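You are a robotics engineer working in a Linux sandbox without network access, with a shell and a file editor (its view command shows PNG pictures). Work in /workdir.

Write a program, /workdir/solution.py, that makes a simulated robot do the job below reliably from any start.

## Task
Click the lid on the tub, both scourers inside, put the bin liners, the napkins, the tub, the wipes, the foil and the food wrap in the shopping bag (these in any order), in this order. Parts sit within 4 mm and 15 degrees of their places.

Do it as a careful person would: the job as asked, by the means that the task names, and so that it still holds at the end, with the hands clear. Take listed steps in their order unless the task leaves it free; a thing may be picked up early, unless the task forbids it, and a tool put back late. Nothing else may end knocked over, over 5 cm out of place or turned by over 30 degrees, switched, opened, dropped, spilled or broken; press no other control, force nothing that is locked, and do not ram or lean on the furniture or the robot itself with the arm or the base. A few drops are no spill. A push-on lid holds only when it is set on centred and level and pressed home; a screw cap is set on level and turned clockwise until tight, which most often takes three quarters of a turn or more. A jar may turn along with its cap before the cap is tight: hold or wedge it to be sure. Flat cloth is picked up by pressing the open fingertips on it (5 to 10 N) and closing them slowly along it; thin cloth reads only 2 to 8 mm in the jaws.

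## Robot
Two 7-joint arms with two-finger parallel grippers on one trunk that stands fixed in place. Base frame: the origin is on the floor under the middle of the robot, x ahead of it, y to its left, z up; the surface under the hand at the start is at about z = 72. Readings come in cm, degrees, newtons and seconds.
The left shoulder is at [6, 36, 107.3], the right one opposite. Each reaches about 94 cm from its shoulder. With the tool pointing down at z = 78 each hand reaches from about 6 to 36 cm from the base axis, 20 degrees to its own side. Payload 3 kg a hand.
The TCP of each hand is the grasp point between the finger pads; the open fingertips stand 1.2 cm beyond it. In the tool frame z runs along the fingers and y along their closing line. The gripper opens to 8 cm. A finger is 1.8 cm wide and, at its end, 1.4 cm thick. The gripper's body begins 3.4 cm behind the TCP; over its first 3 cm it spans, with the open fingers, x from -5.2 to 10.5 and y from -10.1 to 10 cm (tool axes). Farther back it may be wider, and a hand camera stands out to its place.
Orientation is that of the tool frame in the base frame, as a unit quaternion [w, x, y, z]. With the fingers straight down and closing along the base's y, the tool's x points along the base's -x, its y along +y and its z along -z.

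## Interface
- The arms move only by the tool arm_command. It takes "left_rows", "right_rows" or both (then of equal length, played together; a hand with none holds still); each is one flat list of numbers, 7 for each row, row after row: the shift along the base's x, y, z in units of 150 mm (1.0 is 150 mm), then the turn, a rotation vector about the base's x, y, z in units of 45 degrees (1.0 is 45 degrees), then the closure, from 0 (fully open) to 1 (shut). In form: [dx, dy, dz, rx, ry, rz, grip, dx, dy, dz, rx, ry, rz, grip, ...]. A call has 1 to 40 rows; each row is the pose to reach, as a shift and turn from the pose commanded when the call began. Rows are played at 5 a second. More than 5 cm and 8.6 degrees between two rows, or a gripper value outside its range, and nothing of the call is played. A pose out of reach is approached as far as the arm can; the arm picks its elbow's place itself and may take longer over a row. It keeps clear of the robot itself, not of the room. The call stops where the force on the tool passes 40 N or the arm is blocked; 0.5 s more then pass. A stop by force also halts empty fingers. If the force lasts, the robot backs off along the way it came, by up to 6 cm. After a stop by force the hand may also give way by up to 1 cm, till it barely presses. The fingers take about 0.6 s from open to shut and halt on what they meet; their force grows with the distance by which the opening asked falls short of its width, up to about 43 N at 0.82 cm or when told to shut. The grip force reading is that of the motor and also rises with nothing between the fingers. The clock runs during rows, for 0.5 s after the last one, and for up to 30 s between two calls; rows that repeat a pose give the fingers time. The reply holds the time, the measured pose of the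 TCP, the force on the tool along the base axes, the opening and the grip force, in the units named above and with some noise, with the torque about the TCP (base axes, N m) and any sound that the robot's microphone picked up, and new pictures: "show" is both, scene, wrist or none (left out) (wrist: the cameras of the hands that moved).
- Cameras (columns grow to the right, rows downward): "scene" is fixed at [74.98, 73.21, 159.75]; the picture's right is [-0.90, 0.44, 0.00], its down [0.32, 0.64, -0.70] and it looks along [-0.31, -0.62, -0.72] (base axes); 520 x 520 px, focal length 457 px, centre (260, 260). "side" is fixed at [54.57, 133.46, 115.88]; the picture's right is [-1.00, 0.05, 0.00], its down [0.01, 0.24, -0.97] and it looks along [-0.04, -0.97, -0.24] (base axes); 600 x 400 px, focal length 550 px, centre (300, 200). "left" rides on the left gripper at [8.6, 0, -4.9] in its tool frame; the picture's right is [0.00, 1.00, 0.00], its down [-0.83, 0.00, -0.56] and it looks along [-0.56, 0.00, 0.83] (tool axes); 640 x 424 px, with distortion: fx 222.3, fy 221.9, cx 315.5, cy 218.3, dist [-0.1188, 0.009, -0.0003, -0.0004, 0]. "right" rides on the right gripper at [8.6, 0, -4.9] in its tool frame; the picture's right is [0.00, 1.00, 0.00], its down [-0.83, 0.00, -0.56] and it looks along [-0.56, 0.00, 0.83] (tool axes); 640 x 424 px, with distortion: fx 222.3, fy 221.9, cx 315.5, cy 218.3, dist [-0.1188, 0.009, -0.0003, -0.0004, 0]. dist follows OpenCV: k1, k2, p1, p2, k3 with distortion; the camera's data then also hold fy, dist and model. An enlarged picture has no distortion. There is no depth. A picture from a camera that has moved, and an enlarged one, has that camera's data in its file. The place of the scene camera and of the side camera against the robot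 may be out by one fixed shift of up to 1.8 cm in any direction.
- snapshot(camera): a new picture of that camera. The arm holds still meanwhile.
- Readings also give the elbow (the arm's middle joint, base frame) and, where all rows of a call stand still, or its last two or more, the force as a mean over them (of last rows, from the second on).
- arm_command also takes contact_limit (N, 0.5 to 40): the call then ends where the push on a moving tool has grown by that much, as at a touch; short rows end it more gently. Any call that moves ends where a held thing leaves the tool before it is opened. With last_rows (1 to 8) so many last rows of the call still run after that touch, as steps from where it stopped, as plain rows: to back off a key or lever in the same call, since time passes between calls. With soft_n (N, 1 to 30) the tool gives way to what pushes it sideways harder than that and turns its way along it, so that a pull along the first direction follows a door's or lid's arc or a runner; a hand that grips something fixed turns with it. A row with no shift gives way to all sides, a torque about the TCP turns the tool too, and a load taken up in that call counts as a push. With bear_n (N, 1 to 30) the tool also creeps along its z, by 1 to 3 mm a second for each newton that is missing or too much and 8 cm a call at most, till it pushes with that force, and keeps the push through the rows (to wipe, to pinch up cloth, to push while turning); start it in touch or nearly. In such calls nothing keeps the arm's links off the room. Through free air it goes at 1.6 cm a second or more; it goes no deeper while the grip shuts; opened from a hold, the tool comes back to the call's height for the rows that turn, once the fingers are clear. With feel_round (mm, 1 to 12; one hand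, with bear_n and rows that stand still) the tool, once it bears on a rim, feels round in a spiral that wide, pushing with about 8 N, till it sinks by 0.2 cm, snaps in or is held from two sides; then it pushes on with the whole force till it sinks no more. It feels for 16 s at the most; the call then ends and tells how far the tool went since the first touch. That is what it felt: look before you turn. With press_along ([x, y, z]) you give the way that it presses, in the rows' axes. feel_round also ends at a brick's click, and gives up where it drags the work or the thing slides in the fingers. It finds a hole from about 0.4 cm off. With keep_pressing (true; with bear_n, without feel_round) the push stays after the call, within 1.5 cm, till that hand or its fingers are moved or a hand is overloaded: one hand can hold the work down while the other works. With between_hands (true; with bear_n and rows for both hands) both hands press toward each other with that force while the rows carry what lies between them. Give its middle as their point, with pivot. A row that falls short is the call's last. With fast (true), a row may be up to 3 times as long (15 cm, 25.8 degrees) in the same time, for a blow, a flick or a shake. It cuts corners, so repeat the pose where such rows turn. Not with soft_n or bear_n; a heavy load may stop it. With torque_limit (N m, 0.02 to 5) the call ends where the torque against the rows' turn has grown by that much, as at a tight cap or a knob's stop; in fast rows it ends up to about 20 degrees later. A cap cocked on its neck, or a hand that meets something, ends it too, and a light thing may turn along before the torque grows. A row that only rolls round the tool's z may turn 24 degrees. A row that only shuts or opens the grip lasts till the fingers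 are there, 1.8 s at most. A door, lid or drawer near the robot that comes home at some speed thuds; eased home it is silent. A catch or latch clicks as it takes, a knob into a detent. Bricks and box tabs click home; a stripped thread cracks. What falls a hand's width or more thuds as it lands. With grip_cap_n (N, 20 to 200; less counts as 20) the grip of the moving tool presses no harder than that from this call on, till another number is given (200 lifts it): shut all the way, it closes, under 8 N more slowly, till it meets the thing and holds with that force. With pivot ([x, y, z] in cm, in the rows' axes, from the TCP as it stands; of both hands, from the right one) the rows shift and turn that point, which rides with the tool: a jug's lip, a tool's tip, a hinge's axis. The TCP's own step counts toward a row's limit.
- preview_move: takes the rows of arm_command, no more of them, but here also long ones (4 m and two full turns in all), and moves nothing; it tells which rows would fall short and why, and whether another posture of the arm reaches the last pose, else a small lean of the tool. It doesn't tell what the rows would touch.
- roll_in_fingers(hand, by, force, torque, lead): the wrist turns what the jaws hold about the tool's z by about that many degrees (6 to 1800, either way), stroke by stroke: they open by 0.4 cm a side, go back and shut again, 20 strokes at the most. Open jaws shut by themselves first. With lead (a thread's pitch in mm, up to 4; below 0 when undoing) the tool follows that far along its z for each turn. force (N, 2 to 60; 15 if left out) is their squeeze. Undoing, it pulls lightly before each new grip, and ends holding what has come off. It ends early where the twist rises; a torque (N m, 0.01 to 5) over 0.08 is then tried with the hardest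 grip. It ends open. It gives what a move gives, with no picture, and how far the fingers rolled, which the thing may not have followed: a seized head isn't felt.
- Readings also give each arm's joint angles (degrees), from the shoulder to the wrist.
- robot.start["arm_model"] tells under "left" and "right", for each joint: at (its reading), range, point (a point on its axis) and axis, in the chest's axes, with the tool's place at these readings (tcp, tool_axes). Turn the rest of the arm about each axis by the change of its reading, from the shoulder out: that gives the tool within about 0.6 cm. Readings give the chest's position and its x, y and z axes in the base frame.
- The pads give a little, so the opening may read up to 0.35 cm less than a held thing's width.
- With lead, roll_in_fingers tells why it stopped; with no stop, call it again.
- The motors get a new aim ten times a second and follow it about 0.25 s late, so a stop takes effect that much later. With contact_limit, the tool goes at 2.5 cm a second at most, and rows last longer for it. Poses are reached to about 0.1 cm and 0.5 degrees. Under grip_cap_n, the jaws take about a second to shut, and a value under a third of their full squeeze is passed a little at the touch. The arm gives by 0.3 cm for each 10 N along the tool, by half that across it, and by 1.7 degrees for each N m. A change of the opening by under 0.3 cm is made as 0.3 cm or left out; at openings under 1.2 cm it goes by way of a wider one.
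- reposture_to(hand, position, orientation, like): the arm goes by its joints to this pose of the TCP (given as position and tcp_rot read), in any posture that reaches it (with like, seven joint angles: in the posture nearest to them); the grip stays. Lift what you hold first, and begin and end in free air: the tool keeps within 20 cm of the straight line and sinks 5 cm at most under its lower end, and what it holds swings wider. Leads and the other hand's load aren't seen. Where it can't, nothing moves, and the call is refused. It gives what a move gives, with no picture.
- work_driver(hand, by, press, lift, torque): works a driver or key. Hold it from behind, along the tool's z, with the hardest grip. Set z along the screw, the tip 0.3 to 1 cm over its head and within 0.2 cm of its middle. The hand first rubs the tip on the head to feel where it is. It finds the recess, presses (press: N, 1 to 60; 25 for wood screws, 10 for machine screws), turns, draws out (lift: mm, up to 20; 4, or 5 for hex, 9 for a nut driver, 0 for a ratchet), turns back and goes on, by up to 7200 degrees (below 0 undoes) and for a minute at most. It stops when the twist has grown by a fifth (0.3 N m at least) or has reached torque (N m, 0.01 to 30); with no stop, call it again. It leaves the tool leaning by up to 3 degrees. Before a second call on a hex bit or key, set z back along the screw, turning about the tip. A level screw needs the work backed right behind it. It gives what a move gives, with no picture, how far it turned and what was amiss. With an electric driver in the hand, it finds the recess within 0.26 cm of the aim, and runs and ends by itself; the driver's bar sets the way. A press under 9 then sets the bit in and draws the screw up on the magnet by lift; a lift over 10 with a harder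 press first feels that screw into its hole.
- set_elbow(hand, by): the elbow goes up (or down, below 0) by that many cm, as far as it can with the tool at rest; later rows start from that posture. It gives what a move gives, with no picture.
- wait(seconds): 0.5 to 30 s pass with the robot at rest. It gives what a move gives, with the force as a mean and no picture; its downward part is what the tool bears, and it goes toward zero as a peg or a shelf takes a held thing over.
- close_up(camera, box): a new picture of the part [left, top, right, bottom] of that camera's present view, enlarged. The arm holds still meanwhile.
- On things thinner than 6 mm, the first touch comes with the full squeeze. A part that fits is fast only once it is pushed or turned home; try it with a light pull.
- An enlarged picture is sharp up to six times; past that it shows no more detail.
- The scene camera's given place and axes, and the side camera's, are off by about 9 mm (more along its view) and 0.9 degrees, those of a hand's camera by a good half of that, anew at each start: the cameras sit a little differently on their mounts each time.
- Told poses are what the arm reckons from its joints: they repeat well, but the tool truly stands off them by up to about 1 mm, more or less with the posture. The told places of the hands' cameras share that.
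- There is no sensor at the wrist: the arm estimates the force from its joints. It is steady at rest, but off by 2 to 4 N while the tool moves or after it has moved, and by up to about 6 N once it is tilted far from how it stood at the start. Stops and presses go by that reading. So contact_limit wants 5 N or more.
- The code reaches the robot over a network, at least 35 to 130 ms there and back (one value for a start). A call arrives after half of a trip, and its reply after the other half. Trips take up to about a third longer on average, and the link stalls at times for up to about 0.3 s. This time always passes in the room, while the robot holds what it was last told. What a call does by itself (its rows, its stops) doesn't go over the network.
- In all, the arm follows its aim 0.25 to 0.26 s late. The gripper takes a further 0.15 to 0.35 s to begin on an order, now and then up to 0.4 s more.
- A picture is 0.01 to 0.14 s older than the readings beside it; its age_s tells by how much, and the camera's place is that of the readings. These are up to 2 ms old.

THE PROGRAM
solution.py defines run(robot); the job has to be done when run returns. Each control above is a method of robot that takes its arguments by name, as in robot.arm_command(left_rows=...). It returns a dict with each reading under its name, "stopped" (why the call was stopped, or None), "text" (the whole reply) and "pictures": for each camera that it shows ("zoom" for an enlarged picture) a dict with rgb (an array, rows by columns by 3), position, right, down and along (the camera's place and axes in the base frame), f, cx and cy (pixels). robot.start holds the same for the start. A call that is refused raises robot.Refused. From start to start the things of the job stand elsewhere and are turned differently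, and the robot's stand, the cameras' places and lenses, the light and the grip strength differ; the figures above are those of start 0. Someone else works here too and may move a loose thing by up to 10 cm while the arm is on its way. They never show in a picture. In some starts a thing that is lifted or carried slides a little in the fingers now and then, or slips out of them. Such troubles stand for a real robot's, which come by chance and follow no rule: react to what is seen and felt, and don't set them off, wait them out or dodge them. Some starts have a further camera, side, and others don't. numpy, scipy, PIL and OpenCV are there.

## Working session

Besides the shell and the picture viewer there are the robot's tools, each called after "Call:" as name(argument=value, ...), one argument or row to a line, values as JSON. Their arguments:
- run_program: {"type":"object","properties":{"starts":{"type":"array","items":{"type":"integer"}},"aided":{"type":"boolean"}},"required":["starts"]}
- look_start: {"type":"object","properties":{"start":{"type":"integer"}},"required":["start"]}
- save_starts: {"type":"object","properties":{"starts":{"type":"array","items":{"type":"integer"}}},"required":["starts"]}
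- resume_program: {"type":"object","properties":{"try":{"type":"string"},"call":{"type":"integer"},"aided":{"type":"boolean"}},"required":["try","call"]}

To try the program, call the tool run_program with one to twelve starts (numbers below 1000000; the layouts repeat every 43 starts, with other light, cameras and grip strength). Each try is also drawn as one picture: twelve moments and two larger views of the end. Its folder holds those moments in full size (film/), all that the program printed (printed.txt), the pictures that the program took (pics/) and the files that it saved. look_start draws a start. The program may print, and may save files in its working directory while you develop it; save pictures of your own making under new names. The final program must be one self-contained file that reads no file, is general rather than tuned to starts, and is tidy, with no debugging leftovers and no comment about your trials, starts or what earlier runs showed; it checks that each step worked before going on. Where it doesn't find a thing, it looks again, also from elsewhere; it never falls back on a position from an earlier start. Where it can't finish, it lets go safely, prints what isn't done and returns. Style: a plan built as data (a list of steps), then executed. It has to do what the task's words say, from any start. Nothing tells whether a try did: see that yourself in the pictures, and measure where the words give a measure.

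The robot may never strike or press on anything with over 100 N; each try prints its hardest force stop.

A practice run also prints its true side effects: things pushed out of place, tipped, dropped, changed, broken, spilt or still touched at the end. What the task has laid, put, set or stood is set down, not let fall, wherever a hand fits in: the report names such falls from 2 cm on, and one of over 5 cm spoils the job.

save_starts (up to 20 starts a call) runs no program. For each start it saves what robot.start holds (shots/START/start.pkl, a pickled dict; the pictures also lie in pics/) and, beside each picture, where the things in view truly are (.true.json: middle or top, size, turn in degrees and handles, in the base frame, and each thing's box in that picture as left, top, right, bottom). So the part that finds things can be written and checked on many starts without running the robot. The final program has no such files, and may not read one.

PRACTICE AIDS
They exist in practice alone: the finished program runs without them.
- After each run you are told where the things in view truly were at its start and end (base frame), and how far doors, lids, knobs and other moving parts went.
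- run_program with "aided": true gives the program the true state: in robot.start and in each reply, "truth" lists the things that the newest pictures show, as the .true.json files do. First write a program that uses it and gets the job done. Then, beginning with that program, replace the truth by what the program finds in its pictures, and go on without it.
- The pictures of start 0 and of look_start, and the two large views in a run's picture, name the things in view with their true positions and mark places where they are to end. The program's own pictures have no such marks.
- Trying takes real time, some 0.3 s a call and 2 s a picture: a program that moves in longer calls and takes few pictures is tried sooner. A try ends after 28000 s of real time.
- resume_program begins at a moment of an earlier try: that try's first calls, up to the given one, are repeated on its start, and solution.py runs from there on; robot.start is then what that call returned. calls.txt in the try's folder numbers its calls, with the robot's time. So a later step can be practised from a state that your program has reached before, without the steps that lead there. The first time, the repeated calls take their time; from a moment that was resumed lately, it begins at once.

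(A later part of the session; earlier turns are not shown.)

View /tmp/a.png

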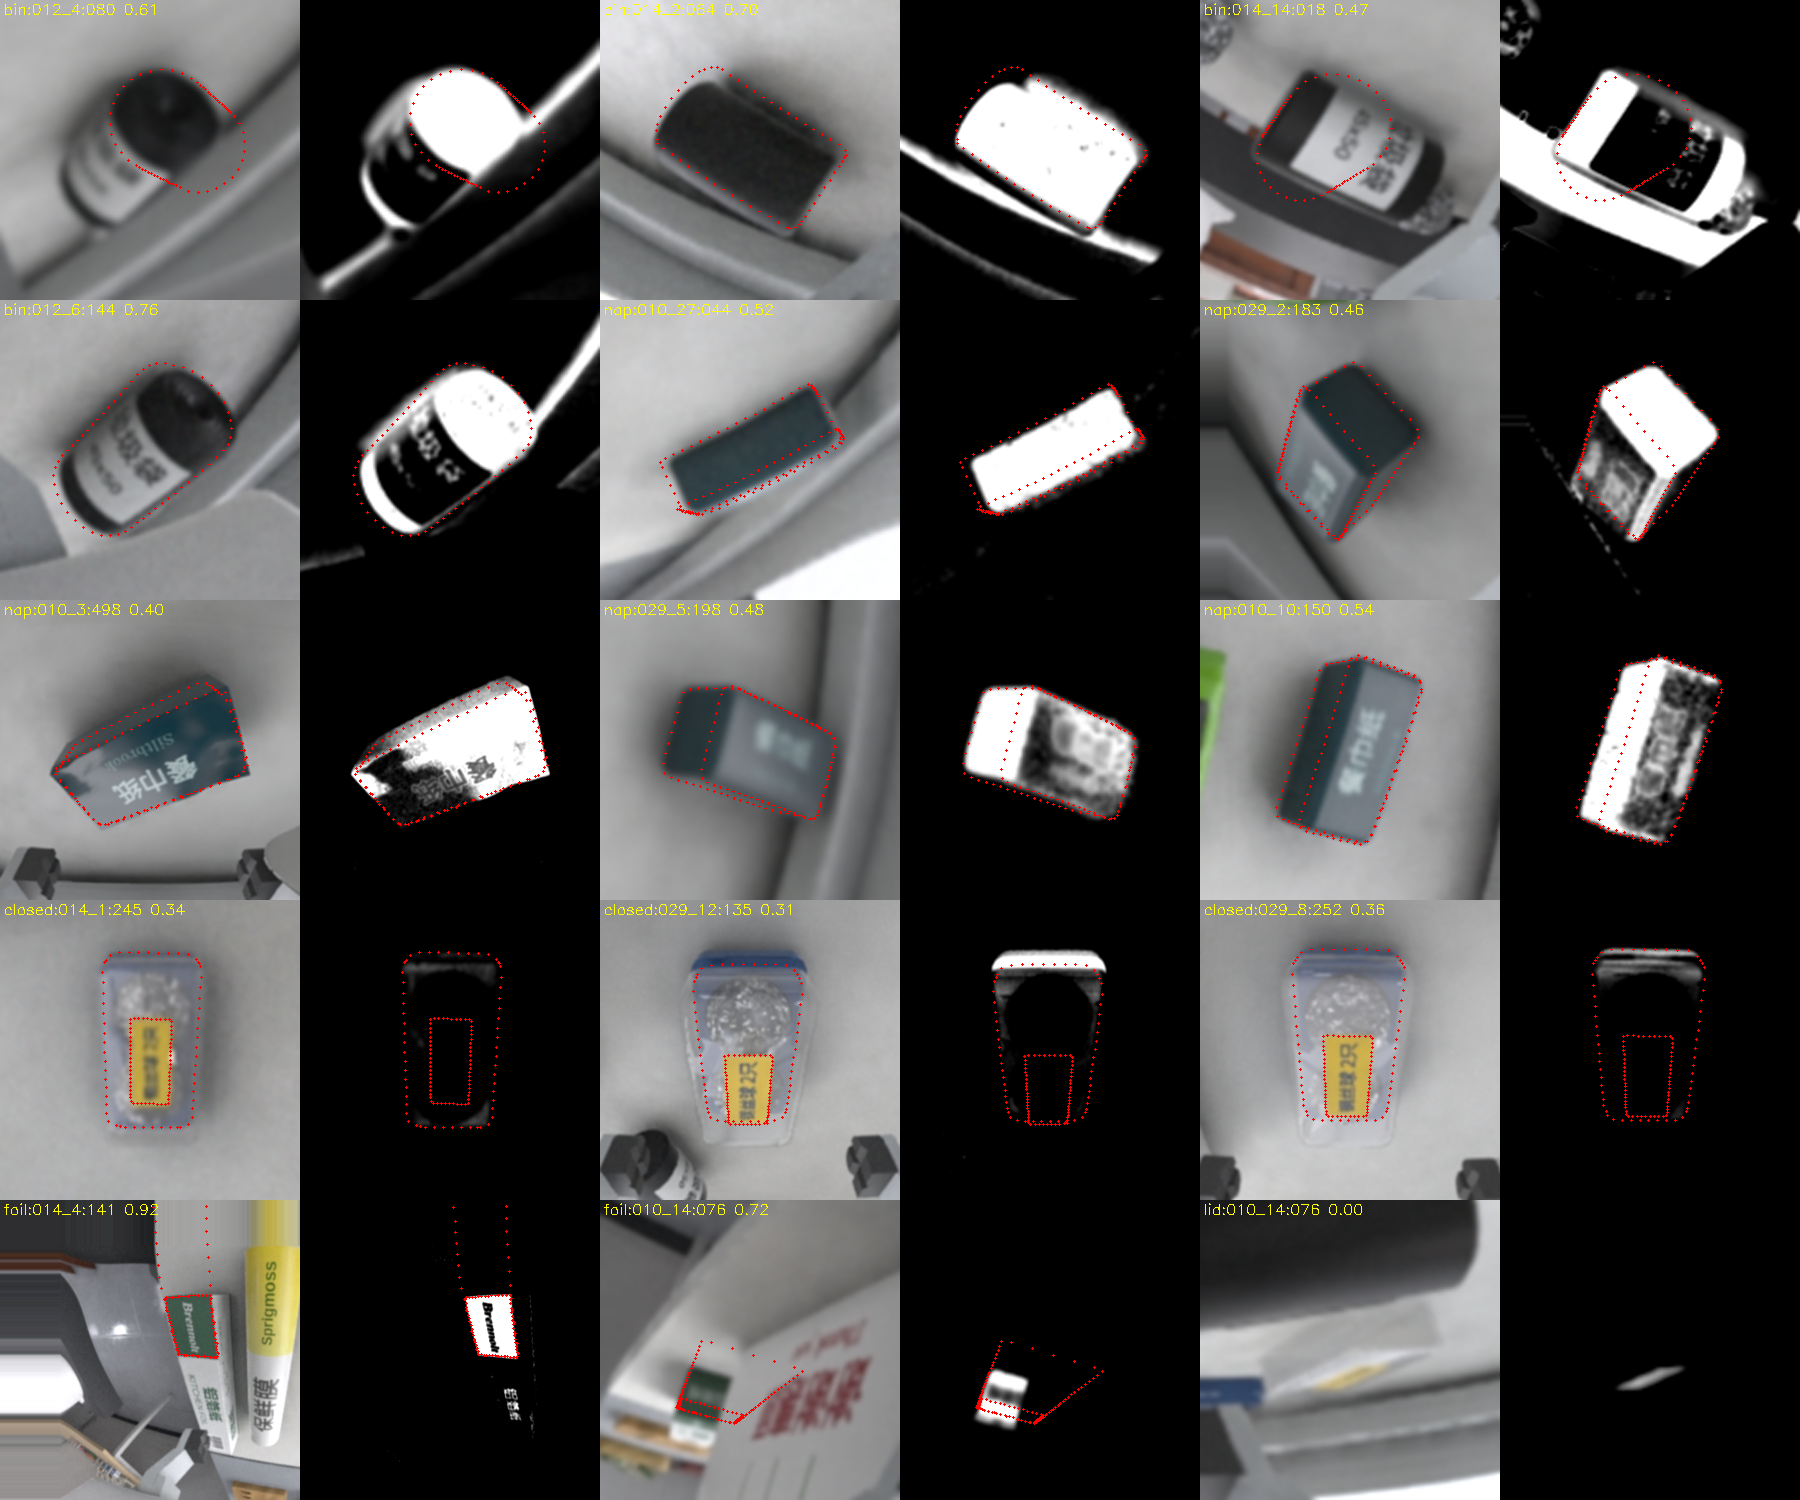

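```bash
cd /workdir; wc -l src/*.py dev/*.py; cat src/a_geometry.py src/b_world.py
```

```text
   210 src/a_geometry.py
   106 src/b_world.py
   390 src/c_planner.py
   131 src/d_arms.py
   301 src/e_eyes.py
   361 src/f_job.py
    54 dev/aided_eyes.py
    55 dev/base0.py
    15 dev/cam.py
    10 dev/dbg.py
    12 dev/ds.py
    18 dev/e1.py
    14 dev/e2.py
    24 dev/e3.py
    20 dev/e4.py
    35 dev/e5.py
    13 dev/e6.py
    43 dev/e7.py
     5 dev/ed.py
    40 dev/eye.py
    51 dev/feas.py
    12 dev/m.py
    28 dev/mock.py
    11 dev/mont.py
    28 dev/pack.py
    23 dev/pack2.py
    58 dev/trace.py
    18 dev/truths.py
    18 dev/vis.py
    30 dev/x1.py
    39 dev/x2.py
    17 dev/x3.py
    72 dev/x4.py
    23 dev/x5.py
    41 dev/x6.py
  2326 total
"""Close the scourer tub and pack the shopping bag.

Lengths are in cm, angles in degrees, forces in N, all in the robot's base frame.
"""
import heapq
import re
from dataclasses import dataclass, field, replace
from functools import lru_cache
from itertools import count, islice, product

import cv2
import numpy as np
from scipy import ndimage
from scipy.optimize import least_squares
from scipy.spatial.transform import Rotation

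# --------------------------------------------------------------------------- shapes

TABLE_Z = 72.0
UP = np.array([0.0, 0.0, 1.0])


def vec(*values):
    return np.array(values, float)


def unit(v):
    return v / np.linalg.norm(v)


def about(axis, degrees):
    """Rotation matrix about axis 0, 1 or 2."""
    c, s = np.cos(np.radians(degrees)), np.sin(np.radians(degrees))
    i, j = (axis + 1) % 3, (axis + 2) % 3
    m = np.eye(3)
    m[i, i], m[i, j], m[j, i], m[j, j] = c, -s, s, c
    return m


def heading(yaw):
    return about(2, yaw)[:, 0]


def bearing(v):
    return np.degrees(np.arctan2(v[1], v[0]))


def nearest_turn(angle, to, period=360.0):
    return (angle - to + period / 2) % period - period / 2 + to


@lru_cache(maxsize=None)
def shell(xs, ys, zs, spacing):
    """Points on the surface of the box that spans the three ranges."""
    axes = [np.linspace(a, b, int(np.ceil(abs(b - a) / spacing)) + 1) for a, b in (xs, ys, zs)]
    points = np.array(list(product(*axes)))
    return points[((points == [xs[0], ys[0], zs[0]]) | (points == [xs[1], ys[1], zs[1]])).any(1)]


@dataclass(frozen=True, eq=False)
class Solid:
    """An upright box, or a roll lying along its length; yaw is the heading of the length."""
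    centre: np.ndarray
    yaw: float
    size: np.ndarray
    roll: bool = False

    @property
    def bottom(self):
        return self.centre[2] - self.size[2] / 2

    @property
    def top(self):
        return self.centre[2] + self.size[2] / 2

    def shifted(self, by):
        return replace(self, centre=self.centre + by)

    def outer(self, points):
        return np.asarray(points, float) @ about(2, self.yaw).T + self.centre

    def inner(self, points):
        return (np.asarray(points, float) - self.centre) @ about(2, self.yaw)

    def surface(self, spacing=2.5):
        half = self.size / 2
        points = shell(*zip(-half, half), spacing).copy()
        if self.roll:
            points[:, 1:] *= half[1] / np.maximum(np.hypot(*points[:, 1:].T), half[1])[:, None]
        return self.outer(points)

    def distance(self, points):
        """Signed distance from each point to the surface."""
        q = np.abs(self.inner(points))
        if self.roll:
            q = np.stack([q[..., 0], np.hypot(q[..., 1], q[..., 2])], -1) - self.size[:2] / 2
        else:
            q = q - self.size / 2
        return np.linalg.norm(np.maximum(q, 0), axis=-1) + np.minimum(q.max(-1), 0)

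    def hides(self, eye, points, margin=0.0):
        """Whether the box round the solid lies between the eye and each point."""
        start = self.inner(eye)
        faces = np.multiply.outer((-1, 1), self.size / 2 + margin) - start
        crossings = faces[:, None] / (self.inner(points) - start + 1e-9)
        return crossings.min(0).max(1).clip(0) < crossings.max(0).min(1).clip(max=1)

    def height_at(self, points):
        """Height of the upper side under each point; 0 beside the solid."""
        q = np.abs(self.inner(points))
        half = self.size / 2
        rise = np.sqrt(np.maximum(half[1] ** 2 - q[:, 1] ** 2, 0)) if self.roll else half[2]
        return np.where((q[:, :2] < half[:2]).all(1), self.centre[2] + rise, 0.0)


def gap(points, solids):
    """Least distance from the points to any of the solids, counted up to 5 cm."""
    low, high = points.min(0) - 5.0, points.max(0) + 5.0
    near = [s for s in solids
            if np.linalg.norm(s.centre - s.centre.clip(low, high)) < np.linalg.norm(s.size) / 2]
    return min([5.0] + [solid.distance(points).min() for solid in near])


# --------------------------------------------------------------------------- the hand

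FINGERS_DOWN = np.diag([-1.0, 1.0, -1.0])
MAX_OPENING = 8.0
FINGERTIP = 1.2
CAMERA_AT = vec(8.6, 0.0, -4.9)
HAND_BODY = np.vstack([
    shell((-2.0, 2.0), (-10.1, 10.1), (-6.0, -3.4), 2.1),
    shell((-2.8, 2.8), (-10.1, 10.1), (-11.0, -6.5), 2.9),
    shell((-5.2, -3.0), (-1.8, 1.8), (-9.0, -5.0), 2.2),
    shell((7.3, 10.5), (-1.3, 1.3), (-8.0, -4.3), 2.0),
    shell((-2.8, 2.8), (-9.0, 9.0), (-15.0, -12.0), 3.0),
    shell((-4.0, 4.0), (-4.0, 4.0), (-24.0, -15.0), 4.0)])
FINGER = np.array([(x, y, z)
                   for z, ys in ((1.2, (0, 0.7, 1.45)), (0.4, (0, 1.45)), (-0.45, (0, 1.45)),
                                 (-1.3, (1.0, 2.0)), (-2.1, (1.2, 2.55)), (-3.4, (1.2, 2.55)))
                   for y in ys for x in (-0.9, 0.9)])
SHOULDERS = {'left': vec(6.0, 36.0, 107.3), 'right': vec(6.0, -36.0, 107.3)}
WRIST_MIDDLE = {'left': -45.0, 'right': 45.0}


@dataclass(frozen=True, eq=False)
class Pose:
    """A pose of the TCP. Pitch leans the hand about its closing line and raises the camera."""
    at: np.ndarray
    yaw: float
    pitch: float = 0.0
    roll: float = 0.0

    @property
    def axes(self):
        return about(2, self.yaw) @ about(0, self.roll) @ about(1, self.pitch) @ FINGERS_DOWN

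    def shifted(self, by):
        return replace(self, at=self.at + by)

    def raised(self, by):
        """The pose lifted square to its closing line."""
        return self.shifted(by * (about(2, self.yaw) @ about(0, self.roll))[:, 2])

    def level_with(self, z):
        return replace(self, at=vec(self.at[0], self.at[1], z))

    def towards(self, other, t):
        return Pose(*(a + t * (b - a) for a, b in zip(vars(self).values(), vars(other).values())))

    def away_from(self, other):
        """Distance and turn between two poses."""
        turn = vec(self.yaw - other.yaw, self.pitch - other.pitch, self.roll - other.roll)
        return np.linalg.norm(self.at - other.at), np.linalg.norm(turn)

    def is_near(self, other, distance, turn):
        return all(np.less(self.away_from(other), (distance, turn)))

    def fingers(self, opening):
        finger = FINGER + [0, opening / 2, 0]
        return np.vstack([finger, finger * [1, -1, 1]]) @ self.axes.T + self.at

    def wrist(self, hand):
        """Centre of the wrist, and the way from the shoulder to it across the tool."""
        along = self.axes[:, 2]
        flange = self.at - 21.0 * along
        out = flange - SHOULDERS[hand]
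        out = unit(out - along * (out @ along))
        return flange - 8.8 * out, out

    def body(self, hand):
        centre, out = self.wrist(hand)
        along = self.axes[:, 2]
        housing = centre + np.array(list(product((-5, 0, 5), (-5, 0, 5), (4.5,)))) @ [
            out, np.cross(along, out), along]
        return np.vstack([HAND_BODY @ self.axes.T + self.at, housing])

    def twist(self, hand):
        """How far the last joint is turned from the middle of its range."""
        out, axes = self.wrist(hand)[1], self.axes
        return nearest_turn(np.degrees(np.arctan2(-out @ axes[:, 1], -out @ axes[:, 0])) - WRIST_MIDDLE[hand], 0)

    def wound(self, hand):
        """The same pose, with its yaw counted the way the last joint can turn."""
        yaw = bearing(self.at - SHOULDERS[hand]) + WRIST_MIDDLE[hand] + self.twist(hand)
        return replace(self, yaw=nearest_turn(self.yaw, yaw))

    def strain(self, hand):
        """0 for an easy pose, over 1 for one that the arm cannot take."""
        stretch = np.linalg.norm(self.wrist(hand)[0] - SHOULDERS[hand])
        return max(0.0, (stretch - 62.0) / 9.3, (26.0 - stretch) / 6.5, (abs(self.twist(hand)) - 120.0) / 34.0)


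# --------------------------------------------------------------------------- the things

@dataclass(frozen=True)
class Kind:
    size: tuple
    depth: float            # how far under its top the TCP takes it
    roll: bool = False
    squeeze: float = None   # how far the jaws press into a soft thing
    tilt: float = 0.0       # how far off level it is carried

    def at(self, x, y, yaw, bottom=TABLE_Z):
        return Solid(vec(x, y, bottom + self.size[2] / 2), yaw, vec(*self.size), self.roll)


KINDS = {
    'tub': Kind((10.8, 5.8, 2.1), 0.5),
    'lid': Kind((10.8, 5.8, 2.9), 0.7),
    'closed tub': Kind((10.8, 5.8, 4.4), 0.9, tilt=5.0),
    'first scourer': Kind((4.2, 4.2, 3.4), 0.8),
    'second scourer': Kind((4.2, 4.2, 3.4), 0.8),
    'bin liners': Kind((8.5, 5.2, 5.2), 2.0, roll=True),
    'napkins': Kind((11.0, 5.6, 4.2), 1.4, squeeze=1.2),
    'wipes': Kind((12.7, 5.9, 3.3), 1.3, squeeze=1.2),
    'foil': Kind((21.5, 4.2, 4.2), 0.9),
    'food wrap': Kind((21.0, 4.2, 4.2), 1.5, roll=True),
}
SCOURERS = ('first scourer', 'second scourer')
POCKET_OFFSET = 2.38        # of each pocket from the middle of the tub
POCKET_FLOOR = 0.4
TABLE = Kind((55.0, 120.0, 0.0), 0.0)
BAG = Kind((22.0, 32.0, 18.0), 0.0)
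BAG_FLOOR = 0.3
HANDLE_SIZE = vec(13.6, 14.4, 6.0)
TRAVEL_Z = 98.0


class Setback(Exception):
    """Something went wrong that another try may put right."""


@dataclass
class World:
    """What the robot believes about the table."""
    table: Solid = None
    bag: Solid = None
    loose: dict = field(default_factory=dict)       # things on the table
    packed: dict = field(default_factory=dict)      # things in the bag, in the bag's frame
    seated: dict = field(default_factory=dict)      # scourers in the tub: -1 or 1, the end
    covered: bool = False                           # whether the lid lies on the tub

    def unbagged(self):
        """The names of the things that should be lying about or be in a hand."""
        merged = ('tub', 'lid') if self.covered else ('closed tub',)
        return [name for name in KINDS if name not in (*merged, *self.seated, *self.packed)]

    def pocket(self, end):
        """Where a scourer sits in that end of the tub."""
        tub = self.loose['tub']
        return KINDS[SCOURERS[0]].at(*tub.outer([end * POCKET_OFFSET, 0, 0])[:2], tub.yaw, tub.bottom + POCKET_FLOOR)

    def from_bag(self, solid):
        return replace(solid, centre=self.bag.outer(solid.centre), yaw=solid.yaw + self.bag.yaw)

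    def pack(self, name, solid):
        self.packed[name] = replace(solid, centre=self.bag.inner(solid.centre),
                                    yaw=solid.yaw - self.bag.yaw)

    def contents(self):
        return [self.from_bag(solid) for solid in self.packed.values()]

    def handles(self):
        """The room that the handles take when both hang outwards."""
        reach = (BAG.size[0] + HANDLE_SIZE[0]) / 2
        return [self.from_bag(Solid(vec(side * reach, 0, 7.5), 0.0, HANDLE_SIZE)) for side in (-1, 1)]

    def furniture(self):
        """The sill along the table's far edge and the window behind it, with a margin."""
        edge = self.table.size[0] / 2
        return [Solid(self.table.outer([edge + start + 20, 0, 0]), self.table.yaw, vec(40, 400, 2 * height))
                for start, height in ((-0.5, 5.7), (3.5, 150.0))]

    def others(self, *names):
        return [solid for name, solid in self.loose.items() if name not in names]

    def obstacles(self, *names):
        return self.others(*names) + [replace(self.bag, size=self.bag.size + 0.6)] + self.furniture()

    def on_table(self, solid, margin):
        corners = self.table.inner(solid.surface(50.0))[:, :2]
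        return (np.abs(corners) < self.table.size[:2] / 2 - margin).all()

    def room_in_bag(self, points):
        """Least distance from the points under the rim to the bag's walls."""
        inside = self.bag.inner(points[points[:, 2] < self.bag.top + 0.5])
        return (self.bag.size[:2] / 2 - 0.1 - np.abs(inside[:, :2])).min(initial=5.0)

    def rested_in_bag(self, solid):
        """The solid lowered onto what is in the bag, and how far its middle is from tipping."""
        under = solid.outer(solid.size * shell((-0.5, 0.5), (-0.5, 0.5), (0.0, 0.0), 0.06))
        heights = np.max([np.full(len(under), TABLE_Z + BAG_FLOOR)]
                         + [other.height_at(under) for other in self.contents()], axis=0)
        support = cv2.convexHull(under[heights > heights.max() - 0.35, :2].astype(np.float32))
        margin = cv2.pointPolygonTest(support, tuple(solid.centre[:2]), True)
        return solid.shifted(UP * (heights.max() - solid.bottom)), margin
```

```bash
cd /workdir; cat src/c_planner.py src/d_arms.py
```

```text
# --------------------------------------------------------------------------- planning

@dataclass(frozen=True)
class Grip:
    """How the hand sits on a level thing: along it, over its middle, and leaning."""
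    along: float
    rise: float
    pitch: float

    def offset(self, yaw, roll):
        return about(2, yaw) @ about(0, roll) @ vec(self.along, 0, self.rise)

    def pose(self, solid, yaw, roll=0.0):
        return Pose(solid.centre + self.offset(yaw, roll), yaw, self.pitch, roll)

    def held(self, solid, pose):
        """Where the solid is with the hand at that pose."""
        return replace(solid, centre=pose.at - self.offset(pose.yaw, pose.roll), yaw=pose.yaw)


@dataclass(frozen=True, eq=False)
class Goal:
    """A place for a thing; `beside` names the things that it is meant to touch there."""
    solid: Solid
    cost: float = 0.0
    in_bag: bool = False
    beside: tuple = ()


@dataclass(frozen=True, eq=False)
class Way:
    """Four poses that lead from the travel height down to a thing or its place."""
    cost: float
    hand: str
    high: Pose
    hover: Pose
    near: Pose
    end: Pose
    opening: float
    grip: Grip = None
    goal: Goal = None

    @property
    def poses(self):
        return [self.high, self.hover, self.near, self.end]

    def tilted(self, by):
        high, hover, near, end, grip = (replace(part, pitch=part.pitch + by) for part in self.poses + [self.grip])
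        return replace(self, high=high, hover=hover, near=near, end=end, grip=grip)


PITCHES = (0, 15, -15, 28, -28, 40, 50)
ROLLS = (0, 10, -10, 20, -20, 29, -29)
SIDESTEPS = [vec(0, 0, 0)] + [8.0 * heading(angle) for angle in range(0, 360, 45)]


def tightness(clearance):
    return 4.0 * max(0.0, 1.2 - clearance) ** 2 if clearance > 0.05 else np.inf


def effort(hand, poses):
    strain = max(pose.strain(hand) for pose in poses)
    return 2.0 * strain ** 6 if strain < 1.0 else np.inf


def cheapest_first(rough, work_out):
    """Yield work_out(option) by rising cost, given (lower bound of the cost, option) pairs."""
    order = count()
    heap = sorted((cost, next(order), False, option) for cost, option in rough if cost < np.inf)
    while heap:
        cost, _, done, option = heapq.heappop(heap)
        if done:
            yield cost, option
            continue
        extra, result = work_out(option)
        if extra < np.inf:
            heapq.heappush(heap, (cost + extra, next(order), True, result))


def between(start, end, spacing=3.5, angle=15.0):
    distance, turn = start.away_from(end)
    steps = int(np.ceil(max(distance / spacing, turn / angle, 1.0)))
    return [start.towards(end, (i + 1) / steps) for i in range(steps)]


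class Planner:
    """Chooses hands, grips and ways that stay clear of everything the world knows of."""

    def __init__(self, world, arms):
        self.world, self.arms = world, arms

    def detour(self, hand, pose):
        distance, turn = self.arms.pose[hand].away_from(pose.wound(hand))
        return 0.004 * distance + 0.002 * turn

    def swept(self, hand, poses, opening, load=None):
        """Points of the hand, and of the (grip, solid) that it holds, at all the poses."""
        points = [part for pose in poses for part in (pose.body(hand), pose.fingers(opening))]
        if load:
            points += [load[0].held(load[1], pose).surface() for pose in poses]
        return np.vstack(points)

    def brushing(self, points):
        """Cost of coming close to the handles, which give way."""
        depth = 0.0
        for handle in self.world.handles():
            level = handle.inner(points[(points[:, 2] > handle.bottom) & (points[:, 2] < handle.top + 3)])
            depth = (handle.size[:2] / 2 + 1.0 - np.abs(level[:, :2])).min(1).max(initial=depth)
        return 0.5 * depth + 0.1 * depth ** 2

    def way_down(self, hand, end, opening, obstacles, load=None):
        """The best way from the travel height to a pose near the table."""
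        def work_out(option):
            step, unwind = option
            near = end.raised(3.6)
            hover = replace(near, at=near.at + 3.6 * UP + step, yaw=near.yaw - unwind)
            high = hover.level_with(TRAVEL_Z)
            poses = [end, near] + between(near, hover) + between(hover, high)
            cost = effort(hand, poses)
            if cost < np.inf:
                points = self.swept(hand, poses[2:], opening, load)
                cost += tightness(gap(points, obstacles)) + self.brushing(
                    np.vstack([points, end.body(hand), near.body(hand)]))
            return cost, (high, hover, near, end)

        twist = end.twist(hand)
        unwinds = (0.0, 20 * np.sign(twist)) if abs(twist) > 135 else (0.0,)
        rough = [(0.5 * step.any() + 0.04 * abs(unwind), (step, unwind)) for step in SIDESTEPS for unwind in unwinds]
        cost, poses = next(cheapest_first(rough, work_out), (np.inf, [end] * 4))
        return Way(cost, hand, *poses, opening)

    def way_on_table(self, hand, grip, solid, end, ignored):
        """The way to take a solid from the table or to set it down there."""
        obstacles = self.world.obstacles(*ignored)
        skew = 0.0 if solid.size[0] == solid.size[1] else np.radians(nearest_turn(end.yaw - solid.yaw, 0, 180))
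        width = solid.size[1] / np.cos(skew) + 1.8 * np.tan(abs(skew))
        body, fingers = end.body(hand), end.fingers(width)
        over_table = (fingers[:, 2].min() - TABLE_Z - 0.12) / max(0.01, np.sin(np.radians(abs(end.roll))))
        slack = min(1.3, (MAX_OPENING - width) / 2, gap(fingers, obstacles) / 2 + 0.1, over_table)
        clearance = min(gap(body, obstacles), gap(body, [solid]) + 0.4, body[:, 2].min() - TABLE_Z)
        cost = tightness(clearance) + tightness(slack + 0.15)
        if cost == np.inf or slack < 0.25:
            return Way(np.inf, hand, *[end] * 4, width)
        way = self.way_down(hand, end, width + 2 * slack, obstacles, (grip, solid))
        return replace(way, cost=way.cost + cost, grip=grip)

    def way_in_bag(self, hand, grip, solid, end):
        """The way to set a solid down in the bag: in through the middle, then aside."""
        opening = solid.size[1] + 0.7
        contents = self.world.contents()
        body, fingers = end.body(hand), end.fingers(opening)
        outline = np.vstack([body, fingers, solid.surface()])
        clearance = min(self.world.room_in_bag(outline), gap(body, contents + [solid]) + 0.2,
                        gap(fingers, contents) + 0.4, body[:, 2].min() - TABLE_Z - BAG_FLOOR)
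        if clearance < 0.05:
            return Way(np.inf, hand, *[end] * 4, opening)
        inward = (self.world.bag.centre - solid.centre) * [1, 1, 0]
        step = max((inward * part for part in (0.0, 0.15, 0.3)),
                   key=lambda step: self.world.room_in_bag(outline + step))
        clear_of = max([solid.bottom] + [other.top for other in contents])
        near = end.shifted(UP * max(2.0, clear_of + 0.8 - solid.bottom))
        hover = near.shifted(step + UP)
        high = hover.level_with(TRAVEL_Z)
        cost = tightness(clearance) + effort(hand, [high, hover, end])
        return Way(cost, hand, high, hover, near, end, opening, grip)

    def ways_to_put(self, name, hand, grip, goals):
        """Ways to set down the thing as it is held, the best first."""
        def work_out(option):
            goal, flip, roll = option
            end = grip.pose(goal.solid, goal.solid.yaw + flip, roll).wound(hand)
            if end.strain(hand) > 1.0:
                return np.inf, None
            if goal.in_bag:
                way = self.way_in_bag(hand, grip, goal.solid, end)
            else:
                way = self.way_on_table(hand, grip, goal.solid, end, (name,) + goal.beside)
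            return way.cost + self.detour(hand, end), replace(way, goal=goal)

        rough = [(goal.cost + 0.01 * abs(roll), (goal, flip, roll))
                 for goal, flip in product(goals, (0, 180))
                 for roll in (ROLLS if goal.solid.roll and goal.in_bag else (0,))]
        return (replace(way, cost=cost) for cost, way in cheapest_first(rough, work_out))

    def ways_to_take(self, name, solid, goals=None, like=None):
        """Ways to take the thing, with the cost of going on to a goal; `like` keeps to a grip."""
        @lru_cache(maxsize=None)
        def onward(hand, grip):
            return next(self.ways_to_put(name, hand, grip, goals), None)

        def work_out(option):
            hand, grip, yaw, roll, skew = option
            end = replace(grip.pose(solid, yaw, roll), yaw=yaw + skew).wound(hand)
            if end.strain(hand) > 1.0:
                return np.inf, None
            take = self.way_on_table(hand, grip, solid, end, (name,))
            cost = take.cost + self.detour(hand, end)
            if goals is None or cost == np.inf:
                return cost, take
            put = onward(hand, grip)
            return (cost + put.cost if put else np.inf), take

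        ball = name in SCOURERS
        yaws = range(0, 360, 30) if ball else (solid.yaw, solid.yaw + 180)
        spare = max(solid.size[0] / 2 - 2.45, 0)
        shifts = [side * s for s in (1.2, 3.0, 5.0) if s <= spare for side in (1, -1)] + [0.0]
        rise = solid.size[2] / 2 - KINDS[name].depth
        rough = []
        for hand, shift, pitch, skew in product(SHOULDERS, shifts, PITCHES, (0,) if ball else (0, 24, -24)):
            grip = Grip(shift, rise + 0.3 * bool(skew), pitch)
            if like and (hand, grip) != (like.hand, like.grip):
                continue
            for yaw, roll in product(yaws, ROLLS if solid.roll else (0,)):
                cost = 0.04 * abs(pitch) + 0.03 * abs(roll) + 0.3 * abs(shift) + 0.15 * abs(skew)
                rough.append((cost + 0.3 * (hand != self.arms.working), (hand, grip, yaw, roll, skew)))
        return cheapest_first(rough, work_out)

    def first_followable(self, ways, lead=()):
        """The first way that the arm can really follow; ways like a refused one are passed over."""
        refused = []
        for way in islice(ways, 60):
            if any(way.hand == other.hand and way.end.is_near(other.end, 8.0, 15.0) for other in refused):
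                continue
            if self.arms.can_follow(way.hand, [*lead, *way.poses]):
                return way
            refused.append(way)
            if len(refused) == 6:
                break
        return None

    def transfer(self, name, goals, limit=np.inf, like=None):
        """The best way to take the thing such that it can go on to a goal, or None."""
        for cost, take in islice(self.ways_to_take(name, self.world.loose[name], goals, like), 12):
            if cost > (like.cost + 1.5 if like else limit):
                break
            if self.arms.can_follow(take.hand, take.poses) and self.first_followable(
                    self.ways_to_put(name, take.hand, take.grip, goals), take.poses + [take.high]):
                return replace(take, cost=cost)
        return self.transfer(name, goals, limit) if like else None

    def placement(self, name, hand, grip, goals):
        return self.first_followable(self.ways_to_put(name, hand, grip, goals))

    def ways_straight_down(self, name, solid, hands, depth):
        """Upright ways onto the middle of the solid, the best first."""
        grip = Grip(0.0, solid.size[2] / 2 - depth, 0.0)
        ends = [(hand, grip.pose(solid, solid.yaw + flip).wound(hand)) for hand in hands for flip in (0, 180)]
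        ways = [self.way_on_table(hand, grip, solid, end, (name,)) for hand, end in ends if end.strain(hand) < 1]
        return sorted((way for way in ways if way.cost < np.inf),
                      key=lambda way: way.cost + self.detour(way.hand, way.end))

    def bag_goals(self, solid, slot, anywhere=False):
        """Steady places in the bag near a slot (x, y, yaw, layer height) of the bag's frame."""
        x, y, yaw, height = slot
        xs, ys, turns = (0, 0.8, -0.8), (0, 0.8, -0.8), (0, 7, -7)
        places = [(x + dx, y + dy, yaw + turn) for dx, dy, turn in product(xs, ys, turns)]
        if anywhere:
            places = product(np.arange(-4.5, 5, 1.5), np.arange(-9, 9.1, 1.5), range(0, 180, 15))
        goals = []
        for u, v, angle in places:
            there = self.world.from_bag(replace(solid, centre=vec(u, v, 0), yaw=angle))
            clearance = self.world.room_in_bag(there.surface(50.0))
            if clearance < 0.2:
                continue
            there, margin = self.world.rested_in_bag(there)
            over = max(0.0, there.bottom - TABLE_Z - BAG_FLOOR - height)
            off = np.hypot(u - x, v - y) + 0.1 * abs(nearest_turn(angle, yaw, 180) - yaw)
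            cost = min(1.2 * off, 3.0) + over + tightness(margin / 1.6)
            if cost < np.inf and there.top < self.world.bag.top - 1:
                goals.append(Goal(there, cost, in_bag=True))
        return sorted(goals, key=lambda goal: goal.cost)[:60]

    def is_handy(self, name, solid, hand):
        """Whether that hand can come straight down on the solid with room to spare."""
        return any(way.cost < 1.5 and way.end.strain(hand) < 0.8
                   for way in self.ways_straight_down(name, solid, [hand], KINDS[name].depth))

    def free_spots(self, name, solid, hands):
        """Places on the table, near where the solid is, that are handy for one of the hands."""
        def work_out(there):
            free = (self.world.on_table(there, 2.5)
                    and gap(there.surface(), self.world.obstacles(name)) > 2.5
                    and any(self.is_handy(name, there, hand) for hand in hands))
            return (0.0 if free else np.inf), there

        table = self.world.table
        xs, ys = (np.arange(-half + 6, half - 5, 4.0) for half in table.size[:2] / 2)
        rough = []
        for x, y, yaw in product(xs, ys, range(0, 180, 30)):
            there = replace(solid, centre=table.outer([x, y, solid.size[2] / 2]), yaw=yaw)
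            rough.append((0.04 * np.linalg.norm((there.centre - solid.centre)[:2]), there))
        return [Goal(there, cost) for cost, there in islice(cheapest_first(rough, work_out), 80)]

    def shove(self, name):
        """A way down behind the thing, or into the tub's pockets, and a push that frees it."""
        solid = self.world.loose[name]
        firm = self.world.others(name) + self.world.furniture()
        yielding = [replace(self.world.bag, size=self.world.bag.size - 3.0)]

        def work_out(option):
            hand, end, push = option
            body = end.body(hand)
            points = np.vstack([body, end.fingers(opening)])
            if body[:, 2].min() < TABLE_Z + 0.4 or gap(points, firm + yielding) < 0.1:
                return np.inf, None
            way = self.way_down(hand, end, opening, firm + yielding)
            cost = way.cost + 2.0 * max(0.0, 0.5 - gap(points, [self.world.bag]))
            cost += effort(hand, [end.shifted(push)])
            cost += tightness(gap(np.vstack([points + push, points + push + 6 * UP]), firm[-2:] + yielding))
            if cost == np.inf or not self.world.on_table(solid.shifted(push), 1.0):
                return np.inf, None
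            return cost + onward(tuple(push)), (way, push)

        @lru_cache(maxsize=None)
        def onward(push):
            there = solid.shifted(push)
            crowding = max(0.0, 0.5 - gap(there.surface(1.5), self.world.others(name)))
            return 2.0 * crowding + next(self.ways_to_take(name, there), (np.inf,))[0]

        opening = 3.4 if name == 'tub' else min(4.8, solid.size[0] - 3.0)
        rough = []
        for hand, side, flip, lean, length in product(SHOULDERS, (90, -90), (0, 180), (0, 15, 25, 35),
                                                      (4.0, 6.0, 8.5)):
            direction = heading(solid.yaw + side)
            behind = solid.size[1] / 2 + 1.2 - 0.022 * lean - 0.3 * solid.roll
            height = solid.size[2] * 0.85 if solid.roll else max(2.3, solid.size[2] * 0.6)
            if name == 'tub':
                behind, height = -0.022 * lean, 2.0
            at = solid.centre - behind * direction + UP * (height - solid.size[2] / 2)
            end = Pose(at, solid.yaw + side + flip, -lean if flip else lean).wound(hand)
            if end.strain(hand) < 1.0:
                rough.append((0.02 * lean + 0.15 * length, (hand, end, length * direction)))
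        for _, (way, push) in islice(cheapest_first(rough, work_out), 8):
            if self.arms.can_follow(way.hand, way.poses + [way.end.shifted(push)]):
                return way, push
        return None

    def handle_arc(self):
        """A hand and the poses that swing the near handle from over the opening to outside."""
        arc = [(15, 100, 0), (15, 87, 0), (10, 93, 0.1), (4, 97.5, 0.3), (-2, 98, 0.5), (-7, 95, 0.75),
               (-10, 91, 1), (-11, 88, 1), (-9, 102, 1)]
        bag = self.world.bag
        rough = []
        for hand, side, pitch, turned in product(SHOULDERS, (1, -1), (0, 20, -20), (False, True)):
            first = Pose(bag.centre, bag.yaw + 90 * side, pitch, 20 * side).wound(hand)
            last = replace(first, roll=0)
            if turned:
                last = replace(last, yaw=first.yaw - 90 * side, pitch=45)
            poses = [replace(first.towards(last, t),
                             at=bag.outer([x - bag.size[0] / 2, 0, z - bag.centre[2]]))
                     for x, z, t in arc]
            cost = effort(hand, poses) + 0.1 * abs(pitch) + turned + self.detour(hand, poses[0])
            rough.append((cost, (hand, poses)))
        options = cheapest_first(rough, lambda option: (0.0 if self.arms.can_follow(*option) else np.inf,
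                                                        option))
        return next(options, (None, None))[1]

    def viewpoint(self, target, height, avoid=(), hands=tuple(SHOULDERS)):
        """A hand and a pose that look down at the target, away from earlier camera places."""
        rough = []
        for hand, back, yaw in product(hands, (0.15, 0.35, 0.6), range(0, 360, 30)):
            camera = vec(target[0], target[1], TABLE_Z + height) - back * height * heading(yaw)
            pose = Pose(camera - about(2, yaw) @ FINGERS_DOWN @ CAMERA_AT, yaw).wound(hand)
            cost = effort(hand, [pose]) + back + 2 * self.detour(hand, pose)
            cost += 0.3 * (hand != self.arms.working)
            cost += sum(0.15 * max(0.0, 20.0 - np.linalg.norm(camera - other)) for other in avoid)
            rough.append((cost, (hand, pose, camera)))

        def work_out(option):
            hand, pose, camera = option
            cost = 0.0
            if self.world.table:
                cost += tightness(gap(pose.body(hand), self.world.furniture()) - 2.0)
            if self.world.bag and self.world.bag.distance(target) > 0:
                sight = camera + np.linspace(0, 0.9, 30)[:, None] * (target - camera)
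                cost += 1.5 * max(0.0, 2.0 - gap(sight, [self.world.bag]))
                cost += 0.4 * max(0.0, 2.0 - gap(sight, self.world.handles()))
            return cost, (hand, pose)

        options = (option for _, option in islice(cheapest_first(rough, work_out), 8))
        return next(((hand, pose) for hand, pose in options if self.arms.can_follow(hand, [pose])), None)

    def is_clear(self, hand, start, end, load):
        """Whether the hand may go straight from one pose to the other."""
        poses = between(start, end)
        points = self.swept(hand, poses, self.arms.width(hand), load and (load.grip, load.solid))
        return (effort(hand, poses) < np.inf and gap(points, self.world.obstacles()) > 1.0
                and gap(points, self.world.handles()) > 0.5)


# --------------------------------------------------------------------------- moving

GRIP_FORCE = 20
TOUCH_FORCE = 8
PARKED = {'left': Pose(vec(32, 48, 134), 0.0), 'right': Pose(vec(32, -48, 134), 0.0)}


class Arms:
    """Turns poses into rows and keeps the latest readings."""

    def __init__(self, robot):
        self.robot = robot
        self.closure = dict.fromkeys(SHOULDERS, 0.0)
        self.working = None     # the hand in use
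        self.way = None         # the way that it has come down
        self.pose = {}
        self.sounds = []
        self.read(robot.start)

    def read(self, reply):
        self.reply = reply
        for line in reply['text'].splitlines():
            if line.startswith('heard'):
                self.sounds += re.findall('snap|pop', line)
        for hand in SHOULDERS:
            w, x, y, z = reply[hand + '_tcp_rot']
            turn = Rotation.from_quat([x, y, z, w]) * Rotation.from_matrix(FINGERS_DOWN.T)
            yaw, roll, pitch = turn.as_euler('ZXY', degrees=True)
            self.pose[hand] = Pose(vec(*reply[hand + '_position']), yaw, pitch, roll).wound(hand)

    def width(self, hand):
        return self.reply[hand + '_grip_width']

    def rows(self, hand, poses):
        start = self.pose[hand]
        rows, last = [], np.zeros(3)
        for pose in poses:
            turn = Rotation.from_matrix(pose.axes @ start.axes.T).as_rotvec(degrees=True)
            if np.linalg.norm(turn - last) > 180:
                turn -= 360 * unit(turn)
            rows += [*(pose.at - start.at) / 15, *turn / 45, self.closure[hand]]
            last = turn
        return {hand + '_rows': [float(value) for value in rows]}

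    def can_follow(self, hand, poses):
        """Whether that arm can go through the poses; the other is parked if it is in the way."""
        path, last = [], self.pose[hand]
        for pose in poses:
            path += between(last, pose, np.inf, 70.0)
            last = pose
        try:
            verdict = self.robot.preview_move(**self.rows(hand, path))['text']
        except self.robot.Refused:
            return False
        if 'other arm' in verdict and hand != self.working:
            self.use(hand)
            return self.can_follow(hand, poses)
        return 'fall short' not in verdict

    def play(self, hand, poses, **options):
        """Play one row for each pose; returns why the arm stopped early, or None."""
        while poses:
            reach = [abs(pose.yaw - self.pose[hand].yaw) < 150 for pose in poses[:40]] + [False]
            batch = max(1, reach.index(False))
            self.read(self.robot.arm_command(**self.rows(hand, poses[:batch]), **options))
            if self.reply['stopped']:
                return self.reply['stopped']
            poses = poses[batch:]
        return None

    def move(self, hand, *poses, step=4.5, **options):
        """Go through the poses, easing into each; returns why the arm stopped early, or None."""
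        path, last = [], self.pose[hand]
        for pose in poses:
            distance, turn = last.away_from(pose)
            needed = max(distance / step, turn / 7.0)
            if distance < 0.03 and turn < 0.2:
                continue
            for rows in count(1):
                pace = np.minimum(1.0, 0.5 * np.minimum(np.arange(rows) + 1, rows - np.arange(rows)))
                if pace.sum() >= needed:
                    break
            path += [last.towards(pose, t) for t in pace.cumsum() / pace.sum()]
            last = pose
        return self.play(hand, path, **options)

    def go(self, hand, *poses, step=4.5):
        """Move through free air."""
        stopped = self.move(hand, *poses, step=step)
        if stopped:
            raise Setback(f'the {hand} hand stopped: {stopped}')

    def feel(self, hand, pose, step=0.35, force=TOUCH_FORCE):
        """Move slowly till the pose or a touch; returns how far short of the pose the hand is."""
        self.move(hand, pose, step=step, contact_limit=force)
        return self.pose[hand].away_from(pose)[0]

    def open(self, hand, opening):
        closure = float(np.clip(1 - opening / MAX_OPENING, 0, 1))
        if abs(closure - self.closure[hand]) > 0.02:
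            self.closure[hand] = closure
            self.play(hand, [self.pose[hand]] * 2, grip_cap_n=GRIP_FORCE)

    def shut(self, hand):
        self.closure[hand] = 1.0
        self.play(hand, [self.pose[hand]] * 4, grip_cap_n=GRIP_FORCE)
        return self.width(hand)

    def leave(self):
        """Bring the working hand back up to the travel height, the way it came down."""
        hand = self.working
        if hand and self.pose[hand].at[2] < TRAVEL_Z - 1:
            pose = self.pose[hand]
            ahead = self.way.poses[-2::-1] if self.way else [pose.level_with(TRAVEL_Z)]
            self.go(hand, *[p for p in ahead if p.at[2] > pose.at[2] + 0.2], step=3.5)
        self.way = None

    def use(self, hand):
        """Make way for that hand by parking the other."""
        if hand != self.working:
            self.leave()
            other = 'left' if hand == 'right' else 'right'
            self.go(other, PARKED[other])
            self.working = hand

    def travel(self, hand, pose):
        self.use(hand)
        self.leave()
        self.go(hand, pose)
```

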